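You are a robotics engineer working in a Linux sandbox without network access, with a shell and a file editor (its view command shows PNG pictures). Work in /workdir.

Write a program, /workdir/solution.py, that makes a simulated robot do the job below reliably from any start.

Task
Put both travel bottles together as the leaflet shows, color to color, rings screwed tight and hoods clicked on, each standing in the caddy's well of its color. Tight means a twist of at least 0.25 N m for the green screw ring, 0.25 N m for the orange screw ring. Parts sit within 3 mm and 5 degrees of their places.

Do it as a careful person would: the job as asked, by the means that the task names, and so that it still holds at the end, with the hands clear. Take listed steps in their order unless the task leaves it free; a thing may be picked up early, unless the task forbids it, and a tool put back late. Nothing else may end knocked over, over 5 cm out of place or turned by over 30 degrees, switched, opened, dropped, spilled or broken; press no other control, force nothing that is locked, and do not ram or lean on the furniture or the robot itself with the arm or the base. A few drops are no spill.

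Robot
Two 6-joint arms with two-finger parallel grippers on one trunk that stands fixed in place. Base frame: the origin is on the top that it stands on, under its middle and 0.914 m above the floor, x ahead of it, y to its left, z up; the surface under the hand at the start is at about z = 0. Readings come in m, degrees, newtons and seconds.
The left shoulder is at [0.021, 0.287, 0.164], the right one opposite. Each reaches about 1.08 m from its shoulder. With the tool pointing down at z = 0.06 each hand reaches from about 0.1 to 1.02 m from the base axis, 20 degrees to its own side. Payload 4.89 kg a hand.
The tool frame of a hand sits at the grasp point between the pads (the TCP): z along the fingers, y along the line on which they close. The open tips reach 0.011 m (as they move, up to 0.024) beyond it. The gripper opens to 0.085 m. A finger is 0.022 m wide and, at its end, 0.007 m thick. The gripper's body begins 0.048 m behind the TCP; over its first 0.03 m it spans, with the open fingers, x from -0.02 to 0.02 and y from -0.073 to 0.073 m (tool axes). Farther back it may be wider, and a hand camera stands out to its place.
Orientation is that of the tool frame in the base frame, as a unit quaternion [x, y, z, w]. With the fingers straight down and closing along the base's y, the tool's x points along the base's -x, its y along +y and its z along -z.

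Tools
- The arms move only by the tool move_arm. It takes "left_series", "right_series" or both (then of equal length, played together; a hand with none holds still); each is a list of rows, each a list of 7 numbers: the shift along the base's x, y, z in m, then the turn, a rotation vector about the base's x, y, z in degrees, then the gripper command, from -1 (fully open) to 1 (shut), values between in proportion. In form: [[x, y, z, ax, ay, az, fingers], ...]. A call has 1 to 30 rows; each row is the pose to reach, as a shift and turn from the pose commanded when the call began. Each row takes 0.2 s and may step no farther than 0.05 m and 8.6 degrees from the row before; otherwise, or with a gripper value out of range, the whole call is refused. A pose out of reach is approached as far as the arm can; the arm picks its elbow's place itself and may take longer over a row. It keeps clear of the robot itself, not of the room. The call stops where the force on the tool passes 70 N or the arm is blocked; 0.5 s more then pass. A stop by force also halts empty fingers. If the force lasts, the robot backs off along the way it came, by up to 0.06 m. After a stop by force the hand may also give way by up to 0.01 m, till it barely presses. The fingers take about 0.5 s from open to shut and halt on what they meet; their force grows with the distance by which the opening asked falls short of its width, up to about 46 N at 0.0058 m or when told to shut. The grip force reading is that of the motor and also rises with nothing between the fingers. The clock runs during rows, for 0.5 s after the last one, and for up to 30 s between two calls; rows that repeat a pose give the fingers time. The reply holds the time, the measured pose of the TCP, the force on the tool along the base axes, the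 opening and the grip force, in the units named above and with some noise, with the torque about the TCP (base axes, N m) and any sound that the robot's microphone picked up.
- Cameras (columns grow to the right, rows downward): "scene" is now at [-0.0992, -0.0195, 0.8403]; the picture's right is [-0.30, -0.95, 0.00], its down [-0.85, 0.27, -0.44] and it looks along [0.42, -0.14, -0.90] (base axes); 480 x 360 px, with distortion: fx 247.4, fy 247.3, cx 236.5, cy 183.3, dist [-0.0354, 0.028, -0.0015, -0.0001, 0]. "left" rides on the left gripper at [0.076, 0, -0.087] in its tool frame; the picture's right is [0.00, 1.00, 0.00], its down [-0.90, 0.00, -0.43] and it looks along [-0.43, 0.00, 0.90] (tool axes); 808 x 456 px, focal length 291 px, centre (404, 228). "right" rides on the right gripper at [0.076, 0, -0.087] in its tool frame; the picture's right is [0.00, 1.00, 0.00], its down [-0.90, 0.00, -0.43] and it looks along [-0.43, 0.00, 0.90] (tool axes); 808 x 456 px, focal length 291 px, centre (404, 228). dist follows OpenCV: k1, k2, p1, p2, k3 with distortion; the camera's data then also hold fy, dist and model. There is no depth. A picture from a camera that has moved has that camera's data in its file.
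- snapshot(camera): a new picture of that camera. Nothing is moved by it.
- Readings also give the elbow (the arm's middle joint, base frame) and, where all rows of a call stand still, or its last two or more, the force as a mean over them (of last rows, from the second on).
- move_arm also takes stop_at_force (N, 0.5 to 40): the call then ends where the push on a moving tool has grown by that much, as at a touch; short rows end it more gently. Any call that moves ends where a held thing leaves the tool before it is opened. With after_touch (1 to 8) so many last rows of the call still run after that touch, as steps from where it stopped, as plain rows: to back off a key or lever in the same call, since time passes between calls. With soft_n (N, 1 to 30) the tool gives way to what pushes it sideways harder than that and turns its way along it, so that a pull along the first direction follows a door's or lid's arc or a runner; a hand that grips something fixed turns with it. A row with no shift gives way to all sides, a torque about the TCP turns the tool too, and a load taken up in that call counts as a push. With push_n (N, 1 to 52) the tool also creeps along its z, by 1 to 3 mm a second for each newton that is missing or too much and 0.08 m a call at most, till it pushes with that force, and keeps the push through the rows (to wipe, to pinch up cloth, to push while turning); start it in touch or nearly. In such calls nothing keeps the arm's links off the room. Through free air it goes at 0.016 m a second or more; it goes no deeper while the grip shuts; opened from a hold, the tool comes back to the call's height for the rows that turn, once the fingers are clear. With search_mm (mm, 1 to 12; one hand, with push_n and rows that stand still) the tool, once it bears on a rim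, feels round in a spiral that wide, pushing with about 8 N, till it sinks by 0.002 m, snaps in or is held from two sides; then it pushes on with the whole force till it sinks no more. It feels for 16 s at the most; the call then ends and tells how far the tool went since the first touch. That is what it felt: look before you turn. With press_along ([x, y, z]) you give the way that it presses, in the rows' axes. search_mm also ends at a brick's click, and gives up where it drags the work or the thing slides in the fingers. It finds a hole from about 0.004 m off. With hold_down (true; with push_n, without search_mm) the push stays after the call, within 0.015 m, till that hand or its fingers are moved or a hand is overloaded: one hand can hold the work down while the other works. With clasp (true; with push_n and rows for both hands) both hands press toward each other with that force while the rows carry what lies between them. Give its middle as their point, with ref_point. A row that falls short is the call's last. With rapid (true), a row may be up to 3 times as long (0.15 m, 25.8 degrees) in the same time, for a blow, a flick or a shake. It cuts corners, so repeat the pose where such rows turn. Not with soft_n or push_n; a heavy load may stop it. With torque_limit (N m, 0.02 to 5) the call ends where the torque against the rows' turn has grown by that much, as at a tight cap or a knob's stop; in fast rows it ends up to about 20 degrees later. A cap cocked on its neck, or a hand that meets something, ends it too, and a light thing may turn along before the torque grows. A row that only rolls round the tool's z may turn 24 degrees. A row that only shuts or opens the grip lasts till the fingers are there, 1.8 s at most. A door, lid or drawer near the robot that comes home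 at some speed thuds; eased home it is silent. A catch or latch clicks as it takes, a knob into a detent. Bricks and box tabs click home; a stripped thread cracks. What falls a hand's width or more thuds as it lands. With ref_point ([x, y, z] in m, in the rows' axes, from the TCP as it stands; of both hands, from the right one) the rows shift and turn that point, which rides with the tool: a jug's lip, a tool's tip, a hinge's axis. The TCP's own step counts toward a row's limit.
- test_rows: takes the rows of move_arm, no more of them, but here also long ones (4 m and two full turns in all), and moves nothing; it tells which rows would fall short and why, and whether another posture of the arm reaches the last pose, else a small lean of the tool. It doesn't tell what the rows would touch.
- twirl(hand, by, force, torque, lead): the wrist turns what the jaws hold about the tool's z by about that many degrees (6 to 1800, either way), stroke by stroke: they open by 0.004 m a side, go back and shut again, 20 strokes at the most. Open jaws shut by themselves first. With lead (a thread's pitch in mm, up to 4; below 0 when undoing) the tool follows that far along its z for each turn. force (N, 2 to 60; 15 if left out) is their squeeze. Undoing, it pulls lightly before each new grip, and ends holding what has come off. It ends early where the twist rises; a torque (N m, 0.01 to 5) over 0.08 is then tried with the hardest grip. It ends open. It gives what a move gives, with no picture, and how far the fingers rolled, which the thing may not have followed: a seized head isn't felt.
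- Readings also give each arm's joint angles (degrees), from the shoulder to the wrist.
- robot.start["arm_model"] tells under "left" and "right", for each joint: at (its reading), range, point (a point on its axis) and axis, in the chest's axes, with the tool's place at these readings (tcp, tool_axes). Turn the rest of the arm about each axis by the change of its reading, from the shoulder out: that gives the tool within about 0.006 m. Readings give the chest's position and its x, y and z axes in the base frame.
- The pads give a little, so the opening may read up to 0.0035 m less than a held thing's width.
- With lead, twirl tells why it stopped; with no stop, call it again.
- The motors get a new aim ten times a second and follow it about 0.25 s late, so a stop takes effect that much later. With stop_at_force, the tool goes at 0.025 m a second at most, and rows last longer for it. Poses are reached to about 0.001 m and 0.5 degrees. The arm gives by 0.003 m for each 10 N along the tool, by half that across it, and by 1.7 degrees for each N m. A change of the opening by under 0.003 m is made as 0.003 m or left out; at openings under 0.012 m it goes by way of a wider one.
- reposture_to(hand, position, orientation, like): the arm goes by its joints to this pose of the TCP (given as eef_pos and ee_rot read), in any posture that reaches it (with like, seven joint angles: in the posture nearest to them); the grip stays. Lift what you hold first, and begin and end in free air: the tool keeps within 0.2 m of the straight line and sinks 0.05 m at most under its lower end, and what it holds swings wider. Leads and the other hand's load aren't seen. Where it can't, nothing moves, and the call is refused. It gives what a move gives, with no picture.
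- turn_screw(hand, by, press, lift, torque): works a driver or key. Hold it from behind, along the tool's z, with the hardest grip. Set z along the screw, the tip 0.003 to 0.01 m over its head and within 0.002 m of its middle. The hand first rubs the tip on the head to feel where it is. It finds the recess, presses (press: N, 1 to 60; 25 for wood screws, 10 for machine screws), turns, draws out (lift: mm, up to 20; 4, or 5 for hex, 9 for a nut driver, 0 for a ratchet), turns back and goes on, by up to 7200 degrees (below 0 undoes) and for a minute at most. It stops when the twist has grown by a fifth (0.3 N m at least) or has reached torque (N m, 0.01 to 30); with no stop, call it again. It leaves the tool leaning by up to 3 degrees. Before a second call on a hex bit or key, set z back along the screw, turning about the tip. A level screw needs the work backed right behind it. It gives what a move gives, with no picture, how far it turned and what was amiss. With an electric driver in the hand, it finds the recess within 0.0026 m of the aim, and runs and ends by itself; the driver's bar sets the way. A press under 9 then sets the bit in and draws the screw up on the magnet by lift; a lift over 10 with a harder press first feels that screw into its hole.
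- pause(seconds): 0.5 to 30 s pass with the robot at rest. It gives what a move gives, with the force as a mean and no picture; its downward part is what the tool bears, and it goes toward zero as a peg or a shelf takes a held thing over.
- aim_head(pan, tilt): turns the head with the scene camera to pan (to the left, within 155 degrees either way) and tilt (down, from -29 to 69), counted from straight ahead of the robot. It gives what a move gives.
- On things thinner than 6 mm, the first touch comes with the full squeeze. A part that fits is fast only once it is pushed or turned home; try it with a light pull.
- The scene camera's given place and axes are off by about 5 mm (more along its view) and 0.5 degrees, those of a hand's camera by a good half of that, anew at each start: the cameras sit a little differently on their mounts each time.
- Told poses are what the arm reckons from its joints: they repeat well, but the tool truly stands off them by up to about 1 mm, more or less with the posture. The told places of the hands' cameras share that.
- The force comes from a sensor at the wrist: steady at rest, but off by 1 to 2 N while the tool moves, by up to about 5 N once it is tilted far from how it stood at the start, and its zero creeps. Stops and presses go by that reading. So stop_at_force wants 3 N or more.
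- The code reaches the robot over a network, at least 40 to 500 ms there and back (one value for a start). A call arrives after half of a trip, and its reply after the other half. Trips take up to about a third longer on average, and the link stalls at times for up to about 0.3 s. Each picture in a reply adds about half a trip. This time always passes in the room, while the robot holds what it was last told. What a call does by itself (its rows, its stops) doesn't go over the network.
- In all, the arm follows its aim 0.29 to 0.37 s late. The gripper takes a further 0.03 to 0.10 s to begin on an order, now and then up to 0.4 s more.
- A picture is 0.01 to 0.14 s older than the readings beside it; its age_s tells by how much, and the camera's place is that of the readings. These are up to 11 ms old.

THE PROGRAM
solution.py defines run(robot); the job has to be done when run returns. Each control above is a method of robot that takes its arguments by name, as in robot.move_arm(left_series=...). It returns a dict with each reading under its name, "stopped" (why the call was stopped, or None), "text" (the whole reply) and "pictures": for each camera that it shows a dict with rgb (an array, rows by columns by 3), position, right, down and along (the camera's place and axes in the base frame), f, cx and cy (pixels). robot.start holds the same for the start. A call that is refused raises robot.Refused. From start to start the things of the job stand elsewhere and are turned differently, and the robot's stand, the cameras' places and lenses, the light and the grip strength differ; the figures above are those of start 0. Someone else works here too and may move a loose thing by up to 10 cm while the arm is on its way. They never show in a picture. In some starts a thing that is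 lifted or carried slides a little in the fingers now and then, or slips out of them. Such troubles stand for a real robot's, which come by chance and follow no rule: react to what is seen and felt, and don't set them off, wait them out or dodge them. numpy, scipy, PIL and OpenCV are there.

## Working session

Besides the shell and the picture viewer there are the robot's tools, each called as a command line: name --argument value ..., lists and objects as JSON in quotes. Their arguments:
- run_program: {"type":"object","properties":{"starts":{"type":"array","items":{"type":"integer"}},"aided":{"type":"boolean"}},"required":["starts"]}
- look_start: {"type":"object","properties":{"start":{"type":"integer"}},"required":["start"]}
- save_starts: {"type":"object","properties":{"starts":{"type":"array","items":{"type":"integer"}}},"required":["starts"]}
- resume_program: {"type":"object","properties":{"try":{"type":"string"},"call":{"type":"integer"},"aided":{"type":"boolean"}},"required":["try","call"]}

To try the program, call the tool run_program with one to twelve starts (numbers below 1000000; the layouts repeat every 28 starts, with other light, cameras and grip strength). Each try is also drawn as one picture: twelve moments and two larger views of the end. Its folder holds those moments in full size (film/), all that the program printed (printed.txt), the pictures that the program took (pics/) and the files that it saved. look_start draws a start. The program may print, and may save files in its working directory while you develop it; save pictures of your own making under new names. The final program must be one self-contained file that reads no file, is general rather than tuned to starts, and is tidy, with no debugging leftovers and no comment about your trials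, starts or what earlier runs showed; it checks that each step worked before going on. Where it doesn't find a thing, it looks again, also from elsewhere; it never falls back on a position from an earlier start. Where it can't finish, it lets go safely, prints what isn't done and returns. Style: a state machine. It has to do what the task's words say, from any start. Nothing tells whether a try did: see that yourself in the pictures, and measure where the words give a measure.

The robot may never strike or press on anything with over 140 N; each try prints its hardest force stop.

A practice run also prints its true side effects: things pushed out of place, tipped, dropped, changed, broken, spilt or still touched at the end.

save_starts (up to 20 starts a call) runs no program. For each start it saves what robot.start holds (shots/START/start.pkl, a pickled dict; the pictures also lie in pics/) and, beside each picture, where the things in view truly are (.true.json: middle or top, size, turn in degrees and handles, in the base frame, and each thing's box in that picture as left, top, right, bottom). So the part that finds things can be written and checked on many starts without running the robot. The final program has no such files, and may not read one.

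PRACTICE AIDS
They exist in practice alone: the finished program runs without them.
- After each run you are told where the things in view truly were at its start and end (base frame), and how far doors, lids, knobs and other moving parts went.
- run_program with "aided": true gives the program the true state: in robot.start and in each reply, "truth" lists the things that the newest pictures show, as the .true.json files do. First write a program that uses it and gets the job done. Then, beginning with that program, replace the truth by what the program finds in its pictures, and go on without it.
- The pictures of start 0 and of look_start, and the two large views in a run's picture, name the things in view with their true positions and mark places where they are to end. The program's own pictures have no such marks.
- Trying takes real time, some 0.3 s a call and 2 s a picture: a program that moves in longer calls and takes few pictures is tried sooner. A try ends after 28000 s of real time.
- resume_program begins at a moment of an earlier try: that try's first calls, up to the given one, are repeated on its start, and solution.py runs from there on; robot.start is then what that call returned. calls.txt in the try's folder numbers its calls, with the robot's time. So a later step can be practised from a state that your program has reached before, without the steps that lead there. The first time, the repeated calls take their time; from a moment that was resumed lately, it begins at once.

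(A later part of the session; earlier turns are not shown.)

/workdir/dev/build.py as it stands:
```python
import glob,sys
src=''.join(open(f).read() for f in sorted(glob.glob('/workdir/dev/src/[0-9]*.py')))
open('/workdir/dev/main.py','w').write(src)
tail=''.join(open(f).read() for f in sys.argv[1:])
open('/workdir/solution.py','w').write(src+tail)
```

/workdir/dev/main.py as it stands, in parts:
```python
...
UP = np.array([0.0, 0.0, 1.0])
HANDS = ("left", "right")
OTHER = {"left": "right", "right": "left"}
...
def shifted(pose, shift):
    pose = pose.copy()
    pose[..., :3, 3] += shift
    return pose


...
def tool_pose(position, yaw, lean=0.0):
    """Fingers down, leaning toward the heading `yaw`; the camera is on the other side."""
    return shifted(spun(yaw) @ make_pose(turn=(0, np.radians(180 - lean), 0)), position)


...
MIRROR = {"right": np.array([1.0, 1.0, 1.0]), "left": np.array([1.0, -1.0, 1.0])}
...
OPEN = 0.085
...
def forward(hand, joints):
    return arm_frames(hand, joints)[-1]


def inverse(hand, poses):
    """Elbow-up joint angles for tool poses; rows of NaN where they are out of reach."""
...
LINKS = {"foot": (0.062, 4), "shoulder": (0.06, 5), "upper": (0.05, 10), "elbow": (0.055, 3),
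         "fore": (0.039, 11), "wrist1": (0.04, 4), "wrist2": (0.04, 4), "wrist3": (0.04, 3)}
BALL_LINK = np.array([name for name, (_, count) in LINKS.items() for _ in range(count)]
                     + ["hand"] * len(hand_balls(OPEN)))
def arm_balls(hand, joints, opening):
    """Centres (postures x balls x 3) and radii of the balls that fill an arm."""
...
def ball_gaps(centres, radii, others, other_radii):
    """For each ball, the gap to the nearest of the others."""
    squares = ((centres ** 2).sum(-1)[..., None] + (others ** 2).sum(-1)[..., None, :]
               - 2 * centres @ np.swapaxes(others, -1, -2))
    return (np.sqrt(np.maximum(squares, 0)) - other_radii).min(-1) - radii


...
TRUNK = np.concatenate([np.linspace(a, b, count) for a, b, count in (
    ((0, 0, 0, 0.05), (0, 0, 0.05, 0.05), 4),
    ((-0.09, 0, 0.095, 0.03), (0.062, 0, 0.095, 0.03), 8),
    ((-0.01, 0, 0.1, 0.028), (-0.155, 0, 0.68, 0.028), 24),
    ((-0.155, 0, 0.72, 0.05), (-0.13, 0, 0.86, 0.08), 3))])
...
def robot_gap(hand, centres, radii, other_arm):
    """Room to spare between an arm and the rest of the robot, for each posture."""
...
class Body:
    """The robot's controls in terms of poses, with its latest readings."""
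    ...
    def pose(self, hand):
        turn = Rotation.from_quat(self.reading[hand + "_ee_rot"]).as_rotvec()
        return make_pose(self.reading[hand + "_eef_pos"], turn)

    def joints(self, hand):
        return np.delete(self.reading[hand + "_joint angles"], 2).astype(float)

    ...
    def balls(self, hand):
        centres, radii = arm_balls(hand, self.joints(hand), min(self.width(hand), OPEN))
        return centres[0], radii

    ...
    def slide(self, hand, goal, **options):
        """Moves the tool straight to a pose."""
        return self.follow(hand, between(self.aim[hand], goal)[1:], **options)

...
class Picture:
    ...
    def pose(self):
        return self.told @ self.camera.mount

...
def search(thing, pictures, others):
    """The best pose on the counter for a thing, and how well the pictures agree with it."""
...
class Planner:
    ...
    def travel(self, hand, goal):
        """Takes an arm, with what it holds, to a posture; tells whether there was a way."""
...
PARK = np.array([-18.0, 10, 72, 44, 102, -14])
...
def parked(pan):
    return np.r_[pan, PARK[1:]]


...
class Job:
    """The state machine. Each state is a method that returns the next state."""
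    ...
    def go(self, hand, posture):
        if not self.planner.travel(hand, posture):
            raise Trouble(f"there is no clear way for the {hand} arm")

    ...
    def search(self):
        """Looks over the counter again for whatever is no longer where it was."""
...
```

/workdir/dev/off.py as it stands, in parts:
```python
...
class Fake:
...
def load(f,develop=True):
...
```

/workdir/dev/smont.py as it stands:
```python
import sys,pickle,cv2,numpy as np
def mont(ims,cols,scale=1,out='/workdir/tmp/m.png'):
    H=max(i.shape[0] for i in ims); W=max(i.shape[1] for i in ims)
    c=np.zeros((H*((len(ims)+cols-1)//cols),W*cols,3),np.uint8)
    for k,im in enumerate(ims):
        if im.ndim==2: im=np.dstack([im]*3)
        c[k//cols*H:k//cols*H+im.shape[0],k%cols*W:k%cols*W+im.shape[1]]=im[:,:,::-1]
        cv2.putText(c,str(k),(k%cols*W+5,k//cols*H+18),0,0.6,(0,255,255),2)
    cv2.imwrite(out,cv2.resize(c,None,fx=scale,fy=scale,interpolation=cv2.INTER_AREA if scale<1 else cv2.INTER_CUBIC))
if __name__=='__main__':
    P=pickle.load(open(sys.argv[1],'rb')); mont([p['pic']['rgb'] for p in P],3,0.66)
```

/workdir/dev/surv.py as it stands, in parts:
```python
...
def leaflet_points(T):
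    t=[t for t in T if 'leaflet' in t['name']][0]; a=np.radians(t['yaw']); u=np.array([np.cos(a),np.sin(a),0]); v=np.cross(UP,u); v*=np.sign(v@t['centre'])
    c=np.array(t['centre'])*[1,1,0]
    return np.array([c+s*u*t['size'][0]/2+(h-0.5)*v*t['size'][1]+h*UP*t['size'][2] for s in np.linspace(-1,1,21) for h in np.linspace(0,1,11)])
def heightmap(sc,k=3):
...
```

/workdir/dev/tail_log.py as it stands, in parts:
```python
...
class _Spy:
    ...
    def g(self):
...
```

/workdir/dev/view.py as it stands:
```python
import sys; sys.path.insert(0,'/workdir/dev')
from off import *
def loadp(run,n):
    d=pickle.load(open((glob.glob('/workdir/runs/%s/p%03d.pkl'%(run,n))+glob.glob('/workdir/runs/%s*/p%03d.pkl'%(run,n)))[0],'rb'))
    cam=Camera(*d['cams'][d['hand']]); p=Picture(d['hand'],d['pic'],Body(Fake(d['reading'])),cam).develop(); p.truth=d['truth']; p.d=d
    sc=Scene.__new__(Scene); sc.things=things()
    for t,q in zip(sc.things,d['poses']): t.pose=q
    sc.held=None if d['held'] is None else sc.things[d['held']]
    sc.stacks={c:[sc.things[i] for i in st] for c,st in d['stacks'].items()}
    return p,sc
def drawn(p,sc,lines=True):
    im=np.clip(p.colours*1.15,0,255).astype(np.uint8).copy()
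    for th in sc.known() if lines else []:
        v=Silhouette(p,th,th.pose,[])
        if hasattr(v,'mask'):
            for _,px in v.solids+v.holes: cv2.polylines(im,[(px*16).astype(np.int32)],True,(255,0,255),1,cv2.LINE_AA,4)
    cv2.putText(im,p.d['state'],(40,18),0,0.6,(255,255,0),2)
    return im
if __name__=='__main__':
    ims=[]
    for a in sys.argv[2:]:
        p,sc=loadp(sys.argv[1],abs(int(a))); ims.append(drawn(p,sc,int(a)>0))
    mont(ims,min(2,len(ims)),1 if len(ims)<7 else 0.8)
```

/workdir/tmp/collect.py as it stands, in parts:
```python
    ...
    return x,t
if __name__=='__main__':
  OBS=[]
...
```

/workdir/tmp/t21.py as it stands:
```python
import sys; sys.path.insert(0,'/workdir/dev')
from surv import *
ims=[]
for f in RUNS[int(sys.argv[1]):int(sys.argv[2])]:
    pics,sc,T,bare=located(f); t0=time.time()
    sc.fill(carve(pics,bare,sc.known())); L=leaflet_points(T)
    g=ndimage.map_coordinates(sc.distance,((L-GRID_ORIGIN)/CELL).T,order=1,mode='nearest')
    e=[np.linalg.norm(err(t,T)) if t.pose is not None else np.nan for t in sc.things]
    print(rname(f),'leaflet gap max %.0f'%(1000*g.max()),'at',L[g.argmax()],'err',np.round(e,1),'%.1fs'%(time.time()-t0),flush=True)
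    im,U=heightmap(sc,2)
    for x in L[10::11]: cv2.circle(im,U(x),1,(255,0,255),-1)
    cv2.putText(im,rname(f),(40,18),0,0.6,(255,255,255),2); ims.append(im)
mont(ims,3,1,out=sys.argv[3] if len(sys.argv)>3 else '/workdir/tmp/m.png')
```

View /workdir/tmp/m.png

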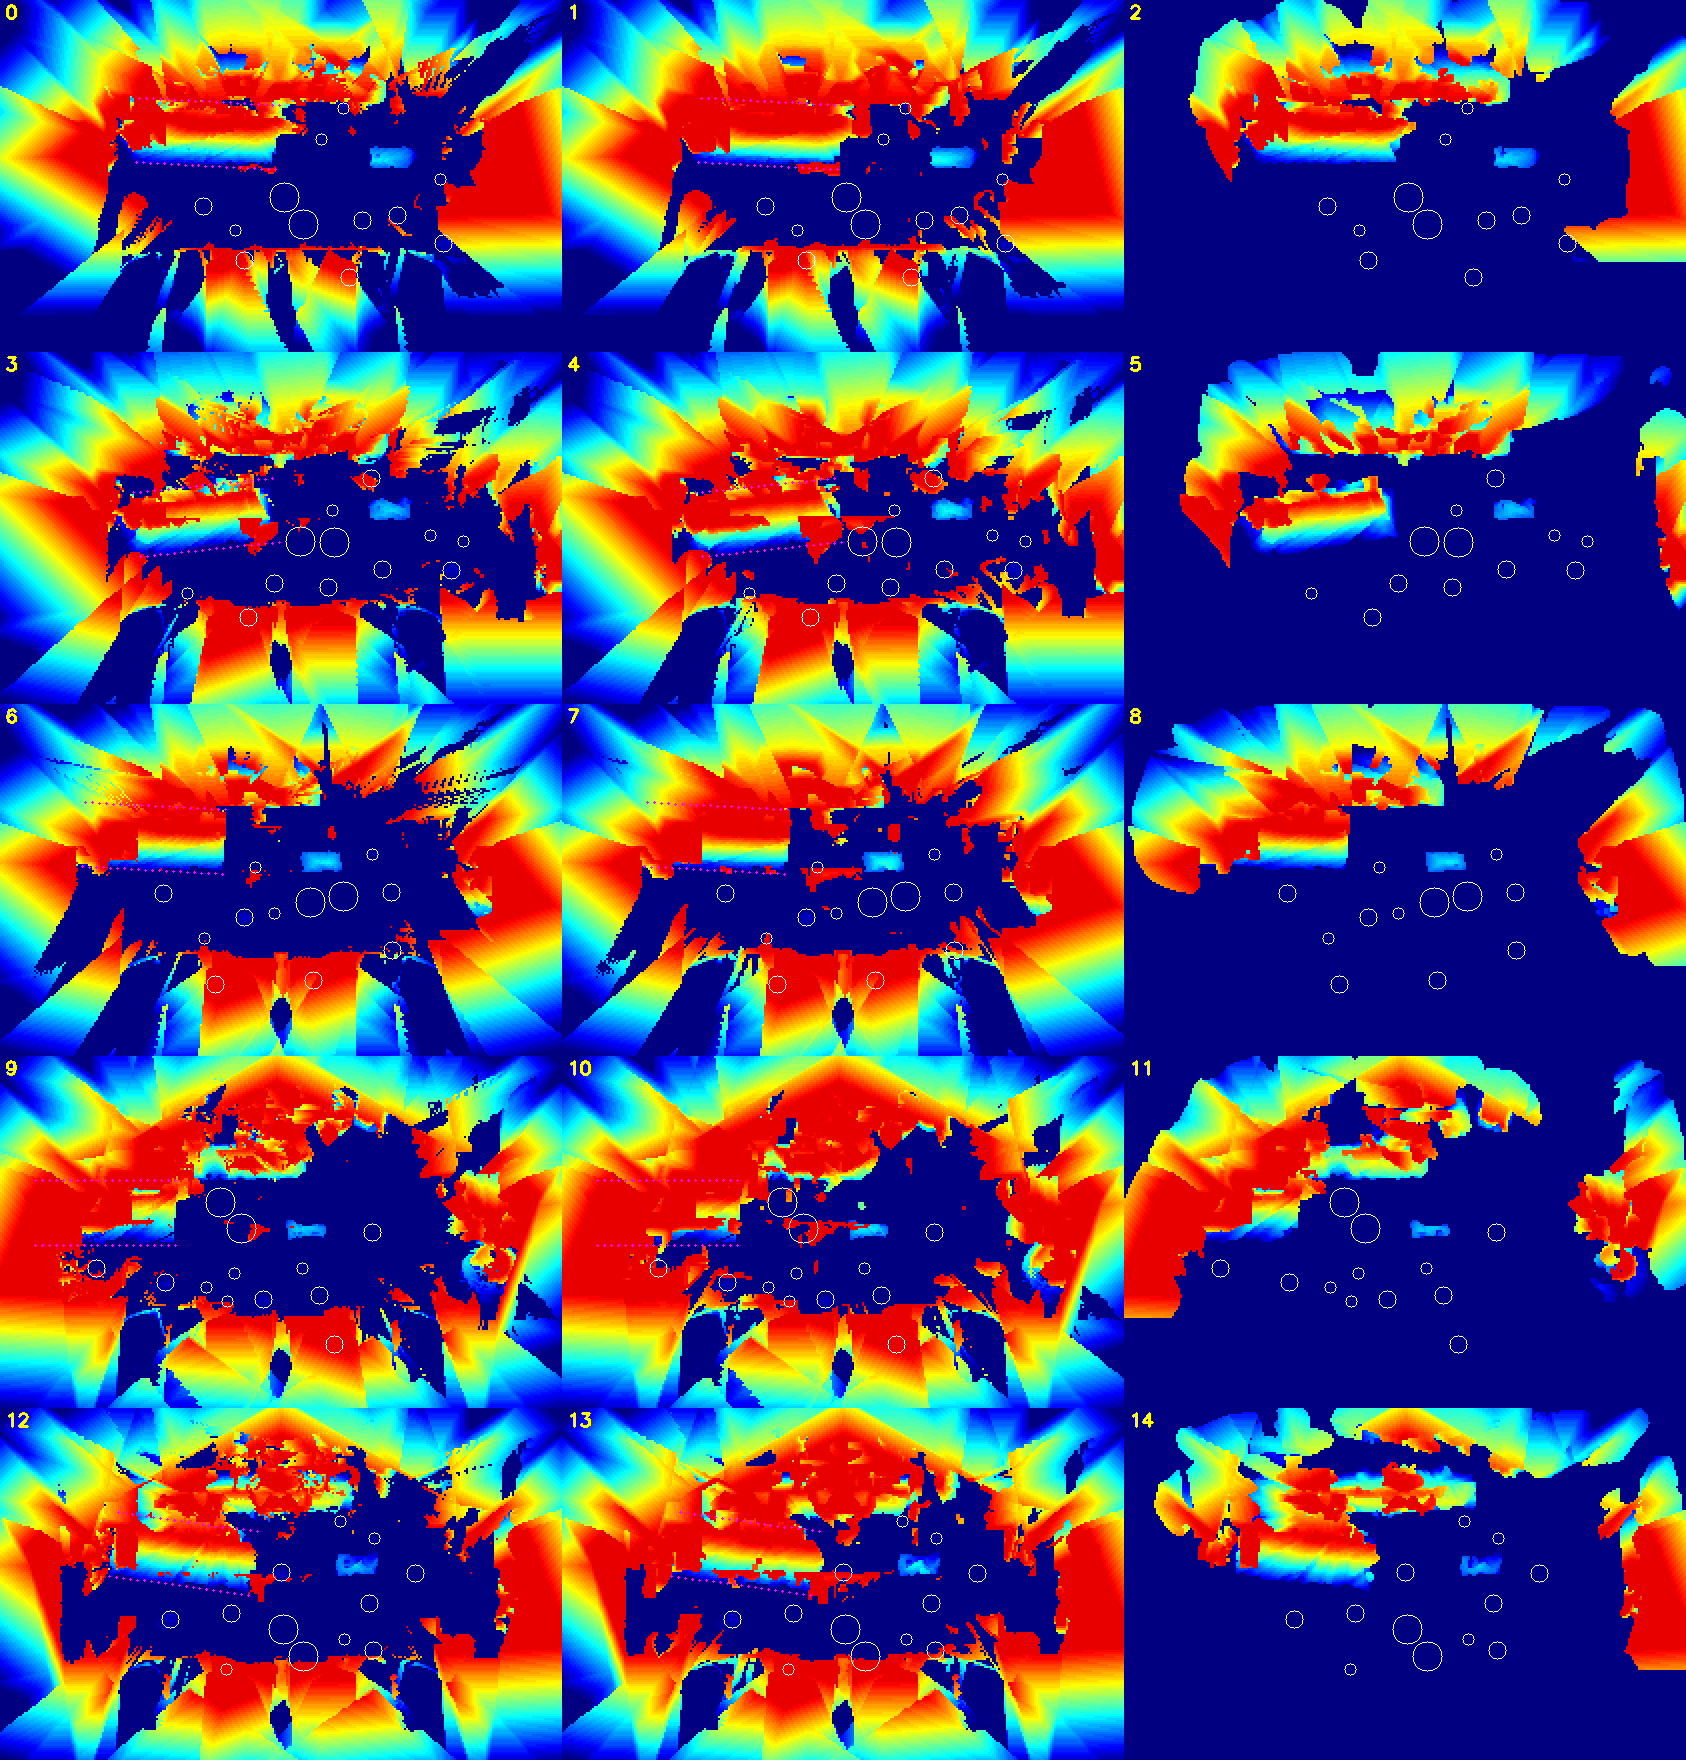

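```bash
cd /workdir && sed -i "s/(h-0.5)\*v\*t\['size'\]\[1\]/(h*0.134-0.5*t['size'][1])*v/" dev/surv.py && python3 tmp/t22.py && (python3 tmp/t21.py 0 13 tmp/m1.png > tmp/o1.txt &  python3 tmp/t21.py 13 25 > tmp/o2.txt; wait); cut -c1-70 tmp/o1.txt tmp/o2.txt
```

```text
017_start0 0 ends [ 4.  2.  1. -2.  1.  4.  4.  2.  4. -3. -3.] [11. 18. 16. 17. 13.  8.  8. 11.  6.  7.  5.] top [-3. -3. -3. -3. -3. -3. -3. -3. -3. -3.  5.]
017_start0 1 ends [ 4.  2.  1. -2. -3. -2. -2. -3. -3. -3. -3.] [11. 18. 16. 15. -1.  0.  1. -2. -3.  1. -2.] top [-3. -3. -3. -3. -3. -3. -3. -3. -3. -3. -2.]
018_start8 0 ends [ 6.  3.  2.  4.  0.  0.  6.  3.  3.  4. -3.] [31. 13. 23. 34. 36. 25. 28. 34. 39. 47. 54.] top [-3. -3.  0.  7. 10.  9.  9.  7.  9. 17. 54.]
018_start8 1 ends [ 6.  3.  2.  4. -3. -3. -1. -3. -3. -0. -3.] [31. 13. 23. 26. 11. 13. 21. 27. 33. 40. 22.] top [-3. -3. -3.  4.  5.  5.  3.  3.  4. 12. 22.]
018_start26 0 ends [ 7. -3. -3. -3.  3.  4.  0. -3. -3. -3. 21.] [18.  6.  7.  1.  1.  5.  7.  6.  7.  5. -1.] top [21. 10. -3. -3. -3. -3. -3. -3. -3. -3. -1.]
018_start26 1 ends [ 7. -3. -3. -3. -3. -3. -3. -3. -3. -3. 21.] [18.  6.  7.  1. -3. -3.  1. -1. -0.  2. -3.] top [21. 10. -3. -3. -3. -3. -3. -3. -3. -3. -3.]
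022_start1 0 ends [ 5. -3. -2. -3. -3. -3. -3. -3. -3. -3. -3.] [37. 11.  8. 10.  7.  9.  9. 13. 18. 16. 14.] top [-3. -3. -3. -3. -3. -3. -3.  6. 12. 10. 14.]
022_start1 1 ends [ 5. -3. -2. -3. -3. -3. -3. -3. -3. -3. -3.] [37. 11.  8. 10.  0.  2.  3.  6.  7. 11.  6.] top [-3. -3. -3. -3. -3. -3. -3.  3.  7.  4.  6.]
022_start9 0 ends [ 9. -1.  3. -3. -2.  0.  4.  0. -3. -1.  2.] [16.  7. 10. 12.  7. 12.  3.  7.  5.  9. 12.] top [ 2. -3.  6.  6.  6.  2.  2.  6.  8.  9. 12.]
022_start9 1 ends [ 9. -1.  3. -3. -3. -3. -3. -3. -3. -3. -3.] [16.  7. 10. 12. -0.  4. -1. -1. -0.  5.  6.] top [-3. -3.  3.  3.  3. -3. -3.  2.  2.  4.  6.]
017_start0 leaflet gap max 46 at [0.3906 0.0123 0.    ] err [0.4 0.3 0
018_start1 leaflet gap max 21 at [0.3325 0.672  0.    ] err [1.1 0.6 1
018_start3 leaflet gap max 20 at [0.3875 0.257  0.    ] err [1.4 1.2 2
018_start4 leaflet gap max 26 at [0.3223 0.2127 0.    ] err [0.8 0.7 1
018_start5 leaflet gap max 36 at [ 0.3951 -0.0015  0.    ] err [1.4 0.
018_start6 leaflet gap max 19 at [0.4555 0.1116 0.106 ] err [0.3 0.3 0
018_start7 leaflet gap max 20 at [0.3959 0.074  0.159 ] err [1.2 0.5 1
018_start8 leaflet gap max 56 at [0.4622 0.0161 0.265 ] err [1.  1.2 1
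018_start11 leaflet gap max 25 at [0.3651 0.2053 0.    ] err [1.  0.4 
018_start19 leaflet gap max 21 at [0.5065 0.4962 0.265 ] err [1.3 1.3 
018_start21 leaflet gap max 23 at [0.3468 0.3017 0.    ] err [1.2 0.9 
018_start25 leaflet gap max 25 at [0.3155 0.274  0.    ] err [0.5 0.3 
018_start26 leaflet gap max 23 at [0.5454 0.5857 0.265 ] err [1.2 1.  
022_start0 leaflet gap max 45 at [0.3906 0.0123 0.    ] err [0.5 0.3 0
022_start1 leaflet gap max 45 at [0.3325 0.315  0.    ] err [0.8 0.3 1
022_start2 leaflet gap max 25 at [0.3118 0.1377 0.    ] err [0.2 0.8 1
022_start3 leaflet gap max 35 at [0.4277 0.11   0.0795] err [1.3 1.1 1
022_start4 leaflet gap max 41 at [0.4548 0.1264 0.265 ] err [0.7 0.8 1
022_start5 leaflet gap max 33 at [ 0.3951 -0.0015  0.    ] err [1.2 0.
022_start6 leaflet gap max 21 at [0.3997 0.1727 0.    ] err [0.3 0.1 0
022_start7 leaflet gap max 28 at [0.4495 0.074  0.265 ] err [1.2 0.4 1
022_start9 leaflet gap max 24 at [0.346  0.1569 0.    ] err [1.2 1.5 1
022_start10 leaflet gap max 22 at [0.3472 0.3243 0.    ] err [0.5 0.6 
022_start12 leaflet gap max 26 at [0.5402 0.5313 0.265 ] err [0.3 0.2 
022_start19 leaflet gap max 23 at [0.5065 0.4962 0.265 ] err [1.4 1.3 
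```

```bash
cd /workdir && grep -h -A1 -B3 "out of reach" runs/022_start{0,2,7,19}/log.txt | grep -v "^CHOOSE\|^APPROACH\|^RECOVER\|^TROUBLE\|^--" | cut -c1-330 | awk '!s[substr($0,15,70)]++' | head -40; cat tmp/t15.py
```

```text
   green ring 253.9 -354.0 9.5 tilt 0 left lean 15 park -18.0 cost 1.1
   #154 t269 r n12 [153.3 -450.5 168.3]  -> 461.6 -462.6 389.3 F 0.9 -0.2 -0.3 Tz 0.01 w 44.3 g 0 q6 -14
   #155 t274 l n17 [-232.1 -618.5 -121.1]  -> 249.2 -144.2 270.2 F 0.0 1.2 -0.6 Tz 0.00 w 78.4 g 0 q6 -56 left hand out of reach, approached as far as the arm can: row 17 (row 17: the arm would meet the other arm; short by 0.023 m and 3.0 degrees)
   #157 t278 l n6 [19.3 -192.4 -163.8]  -> 249.8 -146.4 268.9 F 0.1 1.4 -0.2 Tz 0.02 w 78.4 g 0 q6 -56 left hand out of reach, approached as far as the arm can: row 1 (row 1: the arm would meet the other arm; short by 0.04 m and 4.0 degrees)
   #159 t282 l n6 [18.7 -190.2 -162.4]  -> 249.8 -146.4 268.8 F -0.1 1.4 0.0 Tz 0.02 w 78.4 g 0 q6 -56 left hand out of reach, approached as far as the arm can: row 1 (row 1: the arm would meet the other arm; short by 0.042 m and 4.0 degrees)
   #161 t286 l n6 [18.7 -190.2 -162.4]  -> 249.8 -146.4 268.8 F -0.1 1.4 -0.1 Tz 0.02 w 78.4 g 0 q6 -56 left hand out of reach, approached as far as the arm can: row 1 (row 1: the arm would meet the other arm; short by 0.042 m and 4.0 degrees)
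   #163 t290 l n6 [18.7 -190.2 -162.4]  -> 249.8 -146.4 268.8 F 0.1 1.3 -0.2 Tz 0.02 w 78.4 g 0 q6 -56 left hand out of reach, approached as far as the arm can: row 1 (row 1: the arm would meet the other arm; short by 0.042 m and 4.0 degrees)
   #165 t294 l n6 [18.7 -190.2 -162.4]  -> 249.8 -146.4 268.8 F 0.1 1.6 -0.2 Tz 0.02 w 78.4 g 0 q6 -56 left hand out of reach, approached as far as the arm can: row 1 (row 1: the arm would meet the other arm; short by 0.042 m and 4.0 degrees)
   #167 t298 l n6 [18.7 -190.2 -162.4]  -> 249.8 -146.4 268.8 F -0.2 1.4 -0.3 Tz 0.02 w 78.4 g 0 q6 -56 left hand out of reach, approached as far as the arm can: row 1 (row 1: the arm would meet the other arm; short by 0.042 m and 4.0 degrees)
   fit blue vent dof 2 ok score 0.90 -> 0.99 moved 2.2 -0.6 0.0 tilt 0.0 ERR 2.7 -0.7 0.5 tilt 0 yaw -93.0
GRASP #102 real 299
   #103 t198 r n1 [-0.6 -0.0 0.0]  -> 139.5 -241.7 166.7 F 0.5 -0.1 0.0 Tz 0.02 w 36.7 g 0 q6 -147
   #104 t202 r n17 [0.1 -0.1 -80.1] {'stop_at_force': 6.0} -> 140.0 -241.6 93.1 F 0.8 -0.2 0.1 Tz 0.01 w 36.7 g 0 q6 -147 right hand out of reach, approached as far as the arm can: row 17 (row 17: the arm would meet the robot's body; short by 0.007 m and 0.0 degrees)
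   fit blue vent dof 2 ok score 0.87 -> 0.99 moved 2.8 -0.3 0.0 tilt 0.0 ERR 2.7 -0.3 0.5 tilt 0 yaw -93.0
GRASP #108 real 312
   #109 t209 r n1 [0.1 0.1 -0.2]  -> 139.6 -242.5 165.7 F -0.1 -0.1 -0.2 Tz -0.01 w 36.7 g 0 q6 -158
   #110 t212 r n16 [0.1 0.1 -79.8] {'stop_at_force': 6.0} -> 139.7 -242.5 104.0 F 0.5 0.0 1.0 Tz 0.01 w 36.7 g 0 q6 -158 right hand out of reach, approached as far as the arm can: row 14 (row 14: the arm would meet the robot's body; short by 0.007 m and 0.0 degrees)
   fit blue vent dof 2 ok score 0.87 -> 0.99 moved 2.8 -0.5 0.0 tilt 0.0 ERR 2.8 -0.6 0.5 tilt 0 yaw -93.0
GRASP #113 real 322
   #114 t218 r n1 [-0.0 -0.0 0.0]  -> 140.0 -242.0 166.2 F 0.3 -0.4 -0.1 Tz -0.02 w 36.7 g 0 q6 -158
   #115 t222 r n16 [-0.0 -0.0 -79.9] {'stop_at_force': 6.0} -> 140.6 -241.9 100.5 F 0.0 -0.1 0.2 Tz 0.02 w 36.4 g 0 q6 -158 right hand out of reach, approached as far as the arm can: row 14 (row 14: the arm would meet the robot's body; short by 0.004 m and 0.0 degrees)
   fit blue vent dof 2 ok score 0.87 -> 0.98 moved 2.8 -0.3 0.0 tilt 0.0 ERR 2.7 -0.4 0.5 tilt 0 yaw -93.0
GRASP #118 real 332
   #119 t228 r n1 [-0.0 -0.1 -0.1]  -> 140.0 -241.8 166.8 F 0.4 -0.3 -0.6 Tz -0.01 w 36.4 g 0 q6 -158
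   #120 t232 r n17 [-0.0 -0.1 -80.1] {'stop_at_force': 6.0} -> 139.7 -241.7 103.6 F 0.1 -0.5 0.4 Tz 0.02 w 36.4 g 0 q6 -157 right hand out of reach, approached as far as the arm can: row 15 (row 15: the arm would meet the robot's body; short by 0.007 m and 0.0 degrees)
   fit blue vent dof 2 ok score 0.88 -> 0.99 moved 2.7 -0.2 0.0 tilt 0.0 ERR 2.6 -0.3 0.5 tilt 0 yaw -93.0
GRASP #123 real 343
   #124 t238 r n1 [0.0 0.0 0.1]  -> 139.9 -242.1 165.8 F -0.4 -0.1 0.0 Tz -0.01 w 36.4 g 0 q6 -158
   #125 t242 r n16 [0.0 0.0 -79.8] {'stop_at_force': 6.0} -> 140.1 -242.2 102.6 F 0.2 -0.2 0.5 Tz 0.02 w 36.4 g 0 q6 -158 right hand out of reach, approached as far as the arm can: row 14 (row 14: the arm would meet the robot's body; short by 0.006 m and 0.0 degrees)
   fit blue vent dof 2 ok score 0.87 -> 0.98 moved 2.7 -0.3 0.0 tilt 0.0 ERR 2.7 -0.3 0.5 tilt 0 yaw -93.0
GRASP #128 real 353
   #129 t247 r n1 [0.0 0.0 0.1]  -> 139.9 -242.1 166.2 F 0.1 -0.3 0.1 Tz -0.02 w 36.4 g 0 q6 -157
   #130 t251 r n16 [0.0 0.0 -79.9] {'stop_at_force': 6.0} -> 140.2 -241.7 99.8 F 0.3 -0.3 0.3 Tz 0.00 w 36.4 g 0 q6 -157 right hand out of reach, approached as far as the arm can: row 14 (row 14: the arm would meet the robot's body; short by 0.003 m and 0.0 degrees)
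   fit blue vent dof 2 ok score 0.88 -> 0.99 moved 2.7 -0.2 0.0 tilt 0.0 ERR 2.7 -0.2 0.5 tilt 0 yaw -93.0
GRASP #133 real 364
   #134 t257 r n1 [0.1 -0.0 0.0]  -> 139.8 -241.9 166.2 F 0.1 -0.4 -0.5 Tz -0.03 w 36.4 g 0 q6 -158
   #135 t260 r n16 [0.0 -0.0 -79.9] {'stop_at_force': 6.0} -> 139.9 -241.9 107.5 F -0.1 -0.2 0.6 Tz 0.02 w 36.4 g 0 q6 -158 right hand out of reach, approached as far as the arm can: row 13 (row 13: the arm would meet the robot's body; short by 0.006 m and 0.0 degrees)
   orange hood 278.1 -252.4 28.0 tilt 0 left lean 0 park -18.0 cost 0.6
   #290 t614 r n12 [241.5 -362.6 166.1]  -> 461.6 -462.8 389.1 F -1.1 -1.8 -1.1 Tz -0.07 w 84.7 g 0 q6 -14
   #291 t618 l n19 [-183.4 -714.9 -131.3]  -> 290.0 -243.3 259.4 F -0.2 -0.3 -0.4 Tz 0.01 w 82.4 g 0 q6 -68 left hand out of reach, approached as far as the arm can: row 19 (row 19: the arm would meet the other arm; short by 0.015 m and 2.0 degrees)
import sys; sys.path.insert(0,'/workdir/dev')
from off import *
def scene_of(f):
    c='/workdir/tmp/scene_%s.pkl'%name(f)
    if os.path.exists(c) and len(sys.argv)<3: return pickle.load(open(c,'rb'))
    pics,m,T=load(f); sc=Scene(None); sc.locate(pics); sc.chart(pics)
    d=dict(poses=[t.pose for t in sc.things],distance=sc.distance); pickle.dump(d,open(c,'wb')); return d
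for f in SURVEYS[int(sys.argv[1])::2]:
    d=scene_of(f); sc=Scene(None); sc.distance=d['distance']
    for t,p in zip(sc.things,d['poses']): t.pose=p
    pl=GraspPlanner(None,sc); out=[]; t0=time.time()
    for shape in (BOTTLE,VENT,TEAT,RING,HOOD):
        for c in COLOURS:
            st=sc.stacks[c]; tgt=make_pose((*st[0].centre[:2],HANDLING[shape].seat))
            c_=[t for t in sc.loose() if t.shape is shape and (t.colour==c or t.colour not in COLOURS)]
            o=pl.best_transfer(c_,tgt,st)
            if o is None: out.append('NONE%s'%c_[0].centre[:2].round(2)); th=c_[0]
            else: th=o.thing; out.append('%s%d%s:%.1f'%(o.hand[0],round(np.degrees(np.arcsin(o.grasp[0,2]))),'' if o.park[0]==-18 else 'p%d'%o.park[0],o.cost))
            th.pose=tgt; st.append(th)
    print(name(f)[4:],'%.0fs'%(time.time()-t0),' '.join(out),flush=True)
```

```bash
cd /workdir && cat > tmp/t23.py <<'EOF'
import sys; sys.path.insert(0,'/workdir/dev')
from off import *
def pairs(hand,q,op,qo):
    c,r=arm_balls(hand,q,op); c=c[0]; co,ro=arm_balls(OTHER[hand],qo,OPEN); co=co[0]
    out=[]
    names=list(LINKS)+['hand']
    for a in names[1:]:
        A=BALL_LINK==a
        for b in names:
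            B=BALL_LINK==b
            out.append((ball_gaps(c[A],r[A],co[B],ro[B]).min(),a,'other '+b))
            if names.index(a)>names.index(b)+2: g=ball_gaps(c[A],r[A],c[B],r[B]); out.append((g.min(),a+str(g.argmin()),'own '+b))
        out.append((ball_gaps(c[A],r[A],TRUNK[:,:3],TRUNK[:,3]).min(),a,'trunk'))
    return ['%s-%s %.0f'%(a,b,1000*g) for g,a,b in sorted(out) if not(a[:4] in('hand','wris') and 'own wrist' in b)][:5]
if __name__=='__main__':
  for run,n,hand,pos in [('0',156,'left',None),('7',292,'left',None),('2',106,'right',(.140,-.2416,.0931)),('2',112,'right',(.1397,-.2425,.104)),('19',82,'right',(.1221,-.2779,.0921))]:
    d=pickle.load(open('/workdir/runs/022_start%s/s%03d.pkl'%(run,n),'rb')); b=Body(Fake(d['reading'])); P=b.pose(hand)
    if pos: P[:3,3]=pos
    q=inverse(hand,P); print(run,q.round(0),b.joints(hand),b.joints(OTHER[hand]),pairs(hand,q,0.036 if pos else 0.08,b.joints(OTHER[hand])))
EOF
python3 tmp/t23.py
```

```text
0 [[ 60.  18.  78.  87.  94. -56.]] [ 60.2  18.3  78.1  87.3  94.2 -55.7] [-17.9  10.   71.9  44.  102.1 -14. ] ['wrist3-other elbow 53', 'wrist3-other upper 59', 'wrist2-other upper 60', 'wrist2-other elbow 61', 'hand-other upper 78']
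7 [[ 60.  28.  67.  95.  90. -68.]] [ 59.9  28.1  67.3  95.1  90.  -68.2] [-18.   10.1  71.9  43.9 102.1 -14.2] ['wrist3-other elbow 47', 'wrist3-other upper 51', 'wrist2-other upper 55', 'wrist2-other elbow 57', 'hand-other upper 64']
2 [[  23.  -53.  156.  102.   90. -147.]] [  22.3  -55.7  145.    89.3   90.  -147.6] [-18.1   9.9  72.   44.1 101.8 -14.3] ['hand9-own shoulder 40', 'wrist10-own foot 55', 'fore10-own foot 56', 'hand20-own upper 56', 'wrist20-own upper 68']
2 [[  22.  -54.  154.  100.   90. -158.]] [  22.5  -55.4  144.9   89.5   90.  -157.5] [-18.1   9.9  72.   44.1 101.8 -14.3] ['hand20-own shoulder 47', 'hand20-own upper 57', 'wrist10-own foot 66', 'fore10-own foot 66', 'hand9-own foot 72']
19 [[ 23. -46. 152.  93.  96. 154.]] [ 25.3 -43.7 140.8  83.3  95.9 155.9] [-18.  10.  72.  44. 102. -14.] ['hand19-own shoulder 32', 'hand18-own upper 43', 'hand0-own foot 73', 'wrist10-own foot 78', 'fore9-own foot 79']
```

```bash
cd /workdir && cat > dev/tail_guard.py <<'EOF'


import pickle,time,re
def run(robot):
    job=Job(robot); body=job.body; rng=np.random.default_rng(int(abs(body.pose('left')[0,3])*1e6)); out=[]; t0=time.time()
    for hand in HANDS: body.slide(hand, shifted(body.pose(hand), UP * (0.38 - body.pose(hand)[2, 3])))
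    for hand in HANDS: job.planner.travel(hand, parked(body.joints(hand)[0]))
    for hand in sorted(HANDS, key=lambda hand: -body.joints(hand)[0]): job.go(hand, PARK)
    for hand,pan in (('right',-18),('left',-18),('left',-50)):
        job.go(hand,PARK); job.go(OTHER[hand],parked(pan)); other=body.balls(OTHER[hand]); n=0
        while n<250 and time.time()-t0<900:
            pos=np.array([rng.uniform(-0.1,0.55),rng.uniform(-0.7,0.55),rng.uniform(0.02,0.25)])*MIRROR[hand]
            pose=tool_pose(pos,rng.uniform(0,360),rng.choice([0,0,15,-15,30,-30,45,-45,60,75]))
            q=inverse(hand,pose)[0]
            if np.isnan(q).any(): continue
            sp=robot_gap(hand,*arm_balls(hand,q,OPEN),other)[0]
            if not -0.04<sp<0.02: continue
            top=inverse(hand,shifted(pose,UP*(0.42-pos[2])))[0]
            if np.isnan(top).any(): continue
            down=inverse(hand,np.array([shifted(pose,UP*h) for h in np.linspace(0.42-pos[2],0,23)[1:]]))
            Q=np.vstack([np.linspace(body.joints(hand),top,9)[1:],down])
            if np.isnan(Q).any() or np.abs(np.diff(down,axis=0)).max()>20: continue
            P=forward(hand,Q); s=body.aim[hand]
            rows=np.hstack([P[:,:3,3]-s[:3,3],Rotation.from_matrix(P[:,:3,:3]@s[:3,:3].T).as_rotvec(degrees=True),-np.ones((30,1))])
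            if np.linalg.norm(rows[:,3:6],axis=1).max()>170: continue
            try: text=robot.test_rows(**{hand+'_series':rows.tolist()})['text']
            except robot.Refused as e: text='REFUSED '+str(e)
            out.append(dict(hand=hand,Q=Q,qo=body.joints(OTHER[hand]),text=text)); n+=1
            if len(out)<4: print(text[:700])
    pickle.dump(out,open('guard.pkl','wb')); print(len(out),time.time()-t0)
EOF
python3 dev/build.py dev/tail_guard.py
```

```text
(no output)
```

run_program --starts '[24,25]'

```text
start 24: the program ran to its end; ended at 304 s after 757 calls; force stops 0; side effects: none; picture: runs/023_start24/film.png
truly, at the start (base frame, m): bottle caddy middle [0.405, 0.003, 0.019], turned 178.0 degrees; green travel bottle middle [0.541, -0.152, 0.053], turned -78.0 degrees; bottle vent middle [0.243, -0.075, 0.036], turned 159.0 degrees; bottle teat middle [0.449, -0.098, 0.02], turned 114.0 degrees; orange travel bottle middle [0.272, 0.101, 0.053], turned -177.0 degrees; bottle vent middle [0.349, -0.15, 0.036], turned 146.0 degrees; bottle teat middle [0.165, 0.208, 0.02], turned 60.0 degrees; green screw ring middle [0.445, -0.373, 0.01], turned -68.0 degrees; green bottle hood middle [0.253, -0.259, 0.028], turned 173.0 degrees; orange screw ring middle [0.136, 0.121, 0.01], turned 41.0 degrees; orange bottle hood middle [0.344, -0.272, 0.028], turned 80.0 degrees; stretch wrap roll middle [0.75, -0.3, 0.075], turned 90.0 degrees; packing tape roll middle [0.78, -0.42, 0.024], turned 90.0 degrees; scanner cradle cord middle [0.738, 0.123, 0.011]; label printer plug middle [0.68, -0.11, 0.068], turned 90.0 degrees; bottle leaflet middle [0.461, 0.363, 0.133], turned -80.0 degrees
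truly, at the end (base frame, m): bottle caddy middle [0.405, 0.003, 0.019], turned 178.0 degrees; green travel bottle middle [0.541, -0.152, 0.053], turned -78.0 degrees; bottle vent middle [0.243, -0.075, 0.036], turned 159.0 degrees; bottle teat middle [0.449, -0.098, 0.02], turned 114.0 degrees; orange travel bottle middle [0.272, 0.101, 0.053], turned -177.0 degrees; bottle vent middle [0.349, -0.15, 0.036], turned 146.0 degrees; bottle teat middle [0.165, 0.208, 0.02], turned 60.0 degrees; green screw ring middle [0.445, -0.373, 0.01], turned -68.0 degrees; green bottle hood middle [0.253, -0.259, 0.028], turned 173.0 degrees; orange screw ring middle [0.136, 0.121, 0.01], turned 41.0 degrees; orange bottle hood middle [0.344, -0.272, 0.028], turned 80.0 degrees; pothos cutting middle [0.496, -0.736, 0.115], turned 90.0 degrees; bottle leaflet middle [0.461, 0.363, 0.133], turned -80.0 degrees; glass plant bowl middle [0.495, -0.75, 0.063], turned 90.0 degrees; sealed water bottle middle [0.65, 0.59, 0.101], turned 90.0 degrees; chocolate cookie middle [0.318, -0.782, 0.011], turned 90.0 degrees
right hand would fall short: row 8, 21, 22, 23, 24, 25, 26, 27, 28, 29, 30 (row 8: the arm would meet the other arm; short by 0.016 m and 2.0 degrees; no clear posture reaches the last pose from here)
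right hand would fall short: row 8, 9 (row 8: the arm would meet the other arm; short by 0.012 m and 1.0 degrees; another posture of the arm reaches the last pose)
every row is in reach
750 376.9258270263672

start 25: the program ran to its end; ended at 111 s after 757 calls; force stops 0; side effects: none; picture: runs/023_start25/film.png
truly, at the start (base frame, m): bottle caddy middle [0.173, 0.083, 0.019], turned -169.0 degrees; green travel bottle middle [0.397, 0.1, 0.053], turned 21.0 degrees; bottle vent middle [0.164, -0.271, 0.036], turned -42.0 degrees; bottle teat middle [0.013, 0.087, 0.02], turned -90.0 degrees; orange travel bottle middle [0.256, 0.239, 0.053], turned 136.0 degrees; bottle vent middle [0.457, -0.108, 0.036], turned 133.0 degrees; green screw ring middle [0.287, -0.032, 0.01], turned -103.0 degrees; green bottle hood middle [0.139, -0.13, 0.028], turned -85.0 degrees; orange screw ring middle [0.204, 0.548, 0.01], turned -163.0 degrees; orange bottle hood middle [0.072, -0.24, 0.028], turned -3.0 degrees; scanner cradle plug middle [0.63, 0.28, 0.068], turned 90.0 degrees; stretch wrap roll middle [0.7, -0.15, 0.075], turned 90.0 degrees; scanner cradle cord middle [0.688, 0.273, 0.011]; label printer plug middle [0.63, 0.04, 0.068], turned 90.0 degrees; packing tape roll middle [0.73, -0.27, 0.024], turned 90.0 degrees; card terminal plug middle [0.63, 0.5, 0.068], turned 90.0 degrees
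truly, at the end (base frame, m): bottle caddy middle [0.173, 0.083, 0.019], turned -169.0 degrees; green travel bottle middle [0.397, 0.1, 0.053], turned 21.0 degrees; bottle vent middle [0.164, -0.271, 0.036], turned -42.0 degrees; bottle teat middle [0.013, 0.087, 0.02], turned -90.0 degrees; orange travel bottle middle [0.256, 0.239, 0.053], turned 136.0 degrees; bottle vent middle [0.457, -0.108, 0.036], turned 133.0 degrees; green screw ring middle [0.287, -0.032, 0.01], turned -103.0 degrees; green bottle hood middle [0.139, -0.13, 0.028], turned -85.0 degrees; orange screw ring middle [0.204, 0.548, 0.01], turned -163.0 degrees; orange bottle hood middle [0.072, -0.24, 0.028], turned -3.0 degrees; pothos cutting middle [0.446, -0.586, 0.115], turned 90.0 degrees; bottle leaflet middle [0.412, 0.484, 0.133], turned -90.0 degrees; glass plant bowl middle [0.445, -0.6, 0.063], turned 90.0 degrees; card terminal plug middle [0.63, 0.5, 0.068], turned 90.0 degrees; chocolate cookie middle [0.268, -0.632, 0.011], turned 90.0 degrees; paper plate middle [0.26, -0.625, 0.01], turned 90.0 degrees
truly, parts that move: label roll cover turns from 0 (shut) to 100 (open) degrees: -0 at the start, -0 to -0 on the way, -0 at the end
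right hand would fall short: row 21, 22, 23, 24, 25, 26, 27, 28, 29, 30 (row 21: the arm would meet the robot's body; short by 0.018 m and 0.0 degrees; another posture of the arm reaches the last pose)
right hand would fall short: row 25, 26, 27, 28, 29, 30 (row 25: the arm would meet the other arm; short by 0.006 m and 0.0 degrees; no clear posture reaches the last pose from here; it does with the tool turned by [9.0, -10.0, -7.0] degrees about the base axes)
right hand would fall short: row 18, 19, 20, 21, 22, 23, 24, 25, 26, 27, 28, 29, 30 (row 18: the arm would meet the other arm; short by 0.004 m and 0.0 degrees; no clear posture reaches the last pose from here)
750 237.65847969055176
```

```bash
cd /workdir && cat > tmp/t24.py <<'EOF'
import sys,re; sys.path.insert(0,'/workdir/dev')
from off import *
D=[d for r in ('24','25') for d in pickle.load(open('/workdir/runs/023_start%s/guard.pkl'%r,'rb'))]
names=list(LINKS)+['hand']; F=[];Y=[];why=[];QQ=[]
import collections; print(collections.Counter(re.sub(r'[\d.]+','',d['text'].split('(')[-1].split(';')[0]) for d in D))
for d in D:
    m=re.search(r'fall short: row ([\d, ]+)\(row \d+: ([^;]+)',d['text'])
    if not m and 'every row' not in d['text']: continue
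    bad=np.zeros(30,bool); 
    if m: bad[[int(x)-1 for x in m.group(1).split(',')]]=True
    first=int(np.argmax(bad)) if m else 30
    if m and 'would meet' not in m.group(2): bad[:]=False
    sel=list(range(8,first))+([first] if bad.any() and first>=1 else [])
    if not sel: continue
    c,r=arm_balls(d['hand'],d['Q'][sel],OPEN); co,ro=arm_balls(OTHER[d['hand']],d['qo'],OPEN); co=co[0]; f={}
    for a in names[1:]:
        A=BALL_LINK==a
        for b in names:
            B=BALL_LINK==b
            f[a,'o'+b]=ball_gaps(c[:,A],r[A],co[B],ro[B]).min(1)
            if names.index(a)>names.index(b)+2 and not (a in('hand','wrist3') and b[:5]=='wrist'): f[a,b]=ball_gaps(c[:,A],r[A],c[:,B],r[B]).min(1)
        f[a,'trunk']=ball_gaps(c[:,A],r[A],TRUNK[:,:3],TRUNK[:,3]).min(1)
    F.append(np.array(list(f.values())).T); Y.append(bad[sel]); why+=[m.group(2) if bad[k] else '' for k in sel]; QQ+=[(d['hand'],d['Q'][k],d['qo']) for k in sel]
K=list(f); F=np.vstack(F)*1000; Y=np.concatenate(Y); why=np.array(why)
pickle.dump((K,F,Y,why,QQ),open('/workdir/tmp/guard.pkl','wb'))
print(F.shape,Y.sum())
lo=F[~Y].min(0)
act=[k for k in range(len(K)) if lo[k]<90 and np.ptp(F[:,k])>30]
best=np.array(act)[np.argmin(F[:,act]-lo[act]*0,axis=1)]
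for k in act:
    s=Y&(best==k)
    print(K[k],'least ok %.0f'%lo[k],'p1 %.0f'%np.percentile(F[~Y,k],1),'n',s.sum(),'bad at',np.percentile(F[s,k],[10,50,90,100]).round(0) if s.any() else '')
EOF
python3 tmp/t24.py
```

```text
Counter({'every row is in reach': 700, "row : the arm would meet the robot's body": 471, 'row : the arm would meet the other arm': 273, ' is at the shoulder)': 53, "row : the arm can't take that pose from this posture": 3})
(22544, 100) 744
('upper', 'trunk') least ok 6 p1 35 n 0 bad at 
('elbow', 'trunk') least ok -1 p1 21 n 22 bad at [-4.  5. 21. 22.]
('fore', 'foot') least ok 35 p1 58 n 0 bad at 
('fore', 'oshoulder') least ok 66 p1 206 n 0 bad at 
('fore', 'shoulder') least ok 53 p1 74 n 0 bad at 
('fore', 'oupper') least ok 84 p1 160 n 0 bad at 
('fore', 'trunk') least ok 4 p1 54 n 3 bad at [2. 4. 6. 6.]
('wrist1', 'foot') least ok 34 p1 57 n 28 bad at [28. 32. 37. 40.]
('wrist1', 'oshoulder') least ok 63 p1 156 n 0 bad at 
('wrist1', 'shoulder') least ok 49 p1 70 n 0 bad at 
('wrist1', 'oupper') least ok 57 p1 129 n 0 bad at 
('wrist1', 'upper') least ok 48 p1 68 n 0 bad at 
('wrist1', 'oelbow') least ok 67 p1 150 n 0 bad at 
('wrist1', 'trunk') least ok 5 p1 28 n 1 bad at [-49. -49. -49. -49.]
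('wrist2', 'ofoot') least ok 75 p1 188 n 0 bad at 
('wrist2', 'foot') least ok 82 p1 100 n 0 bad at 
('wrist2', 'oshoulder') least ok 32 p1 107 n 0 bad at 
('wrist2', 'shoulder') least ok 40 p1 63 n 1 bad at [41. 41. 41. 41.]
('wrist2', 'oupper') least ok 26 p1 60 n 3 bad at [-44.  24.  46.  51.]
('wrist2', 'upper') least ok 37 p1 60 n 5 bad at [34. 35. 36. 36.]
('wrist2', 'oelbow') least ok 29 p1 73 n 42 bad at [-33.   7.  35.  43.]
('wrist2', 'trunk') least ok -20 p1 13 n 45 bad at [-45.   1.  11.  32.]
('wrist3', 'ofoot') least ok 68 p1 178 n 0 bad at 
('wrist3', 'foot') least ok 84 p1 139 n 0 bad at 
('wrist3', 'oshoulder') least ok 27 p1 98 n 0 bad at 
('wrist3', 'shoulder') least ok 35 p1 112 n 0 bad at 
('wrist3', 'oupper') least ok 34 p1 62 n 15 bad at [-38.   5.  23.  29.]
('wrist3', 'upper') least ok 20 p1 111 n 1 bad at [28. 28. 28. 28.]
('wrist3', 'oelbow') least ok 25 p1 75 n 49 bad at [-31.   6.  35.  50.]
('wrist3', 'fore') least ok 27 p1 44 n 0 bad at 
('wrist3', 'trunk') least ok -22 p1 15 n 34 bad at [-45.  -6.   4.   9.]
('hand', 'ofoot') least ok 31 p1 118 n 0 bad at 
('hand', 'foot') least ok 12 p1 38 n 40 bad at [ 9. 17. 23. 42.]
('hand', 'oshoulder') least ok 4 p1 35 n 16 bad at [25. 30. 36. 36.]
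('hand', 'shoulder') least ok 7 p1 27 n 161 bad at [10. 18. 26. 35.]
('hand', 'oupper') least ok -1 p1 31 n 126 bad at [-23.  13.  36.  61.]
('hand', 'upper') least ok 16 p1 42 n 6 bad at [19. 25. 28. 28.]
('hand', 'oelbow') least ok 39 p1 91 n 19 bad at [-23.  12.  36.  54.]
('hand', 'ofore') least ok 86 p1 200 n 0 bad at 
('hand', 'fore') least ok 24 p1 26 n 48 bad at [22. 28. 32. 42.]
('hand', 'trunk') least ok -30 p1 -0 n 79 bad at [-19.  -2.   6.  65.]
```

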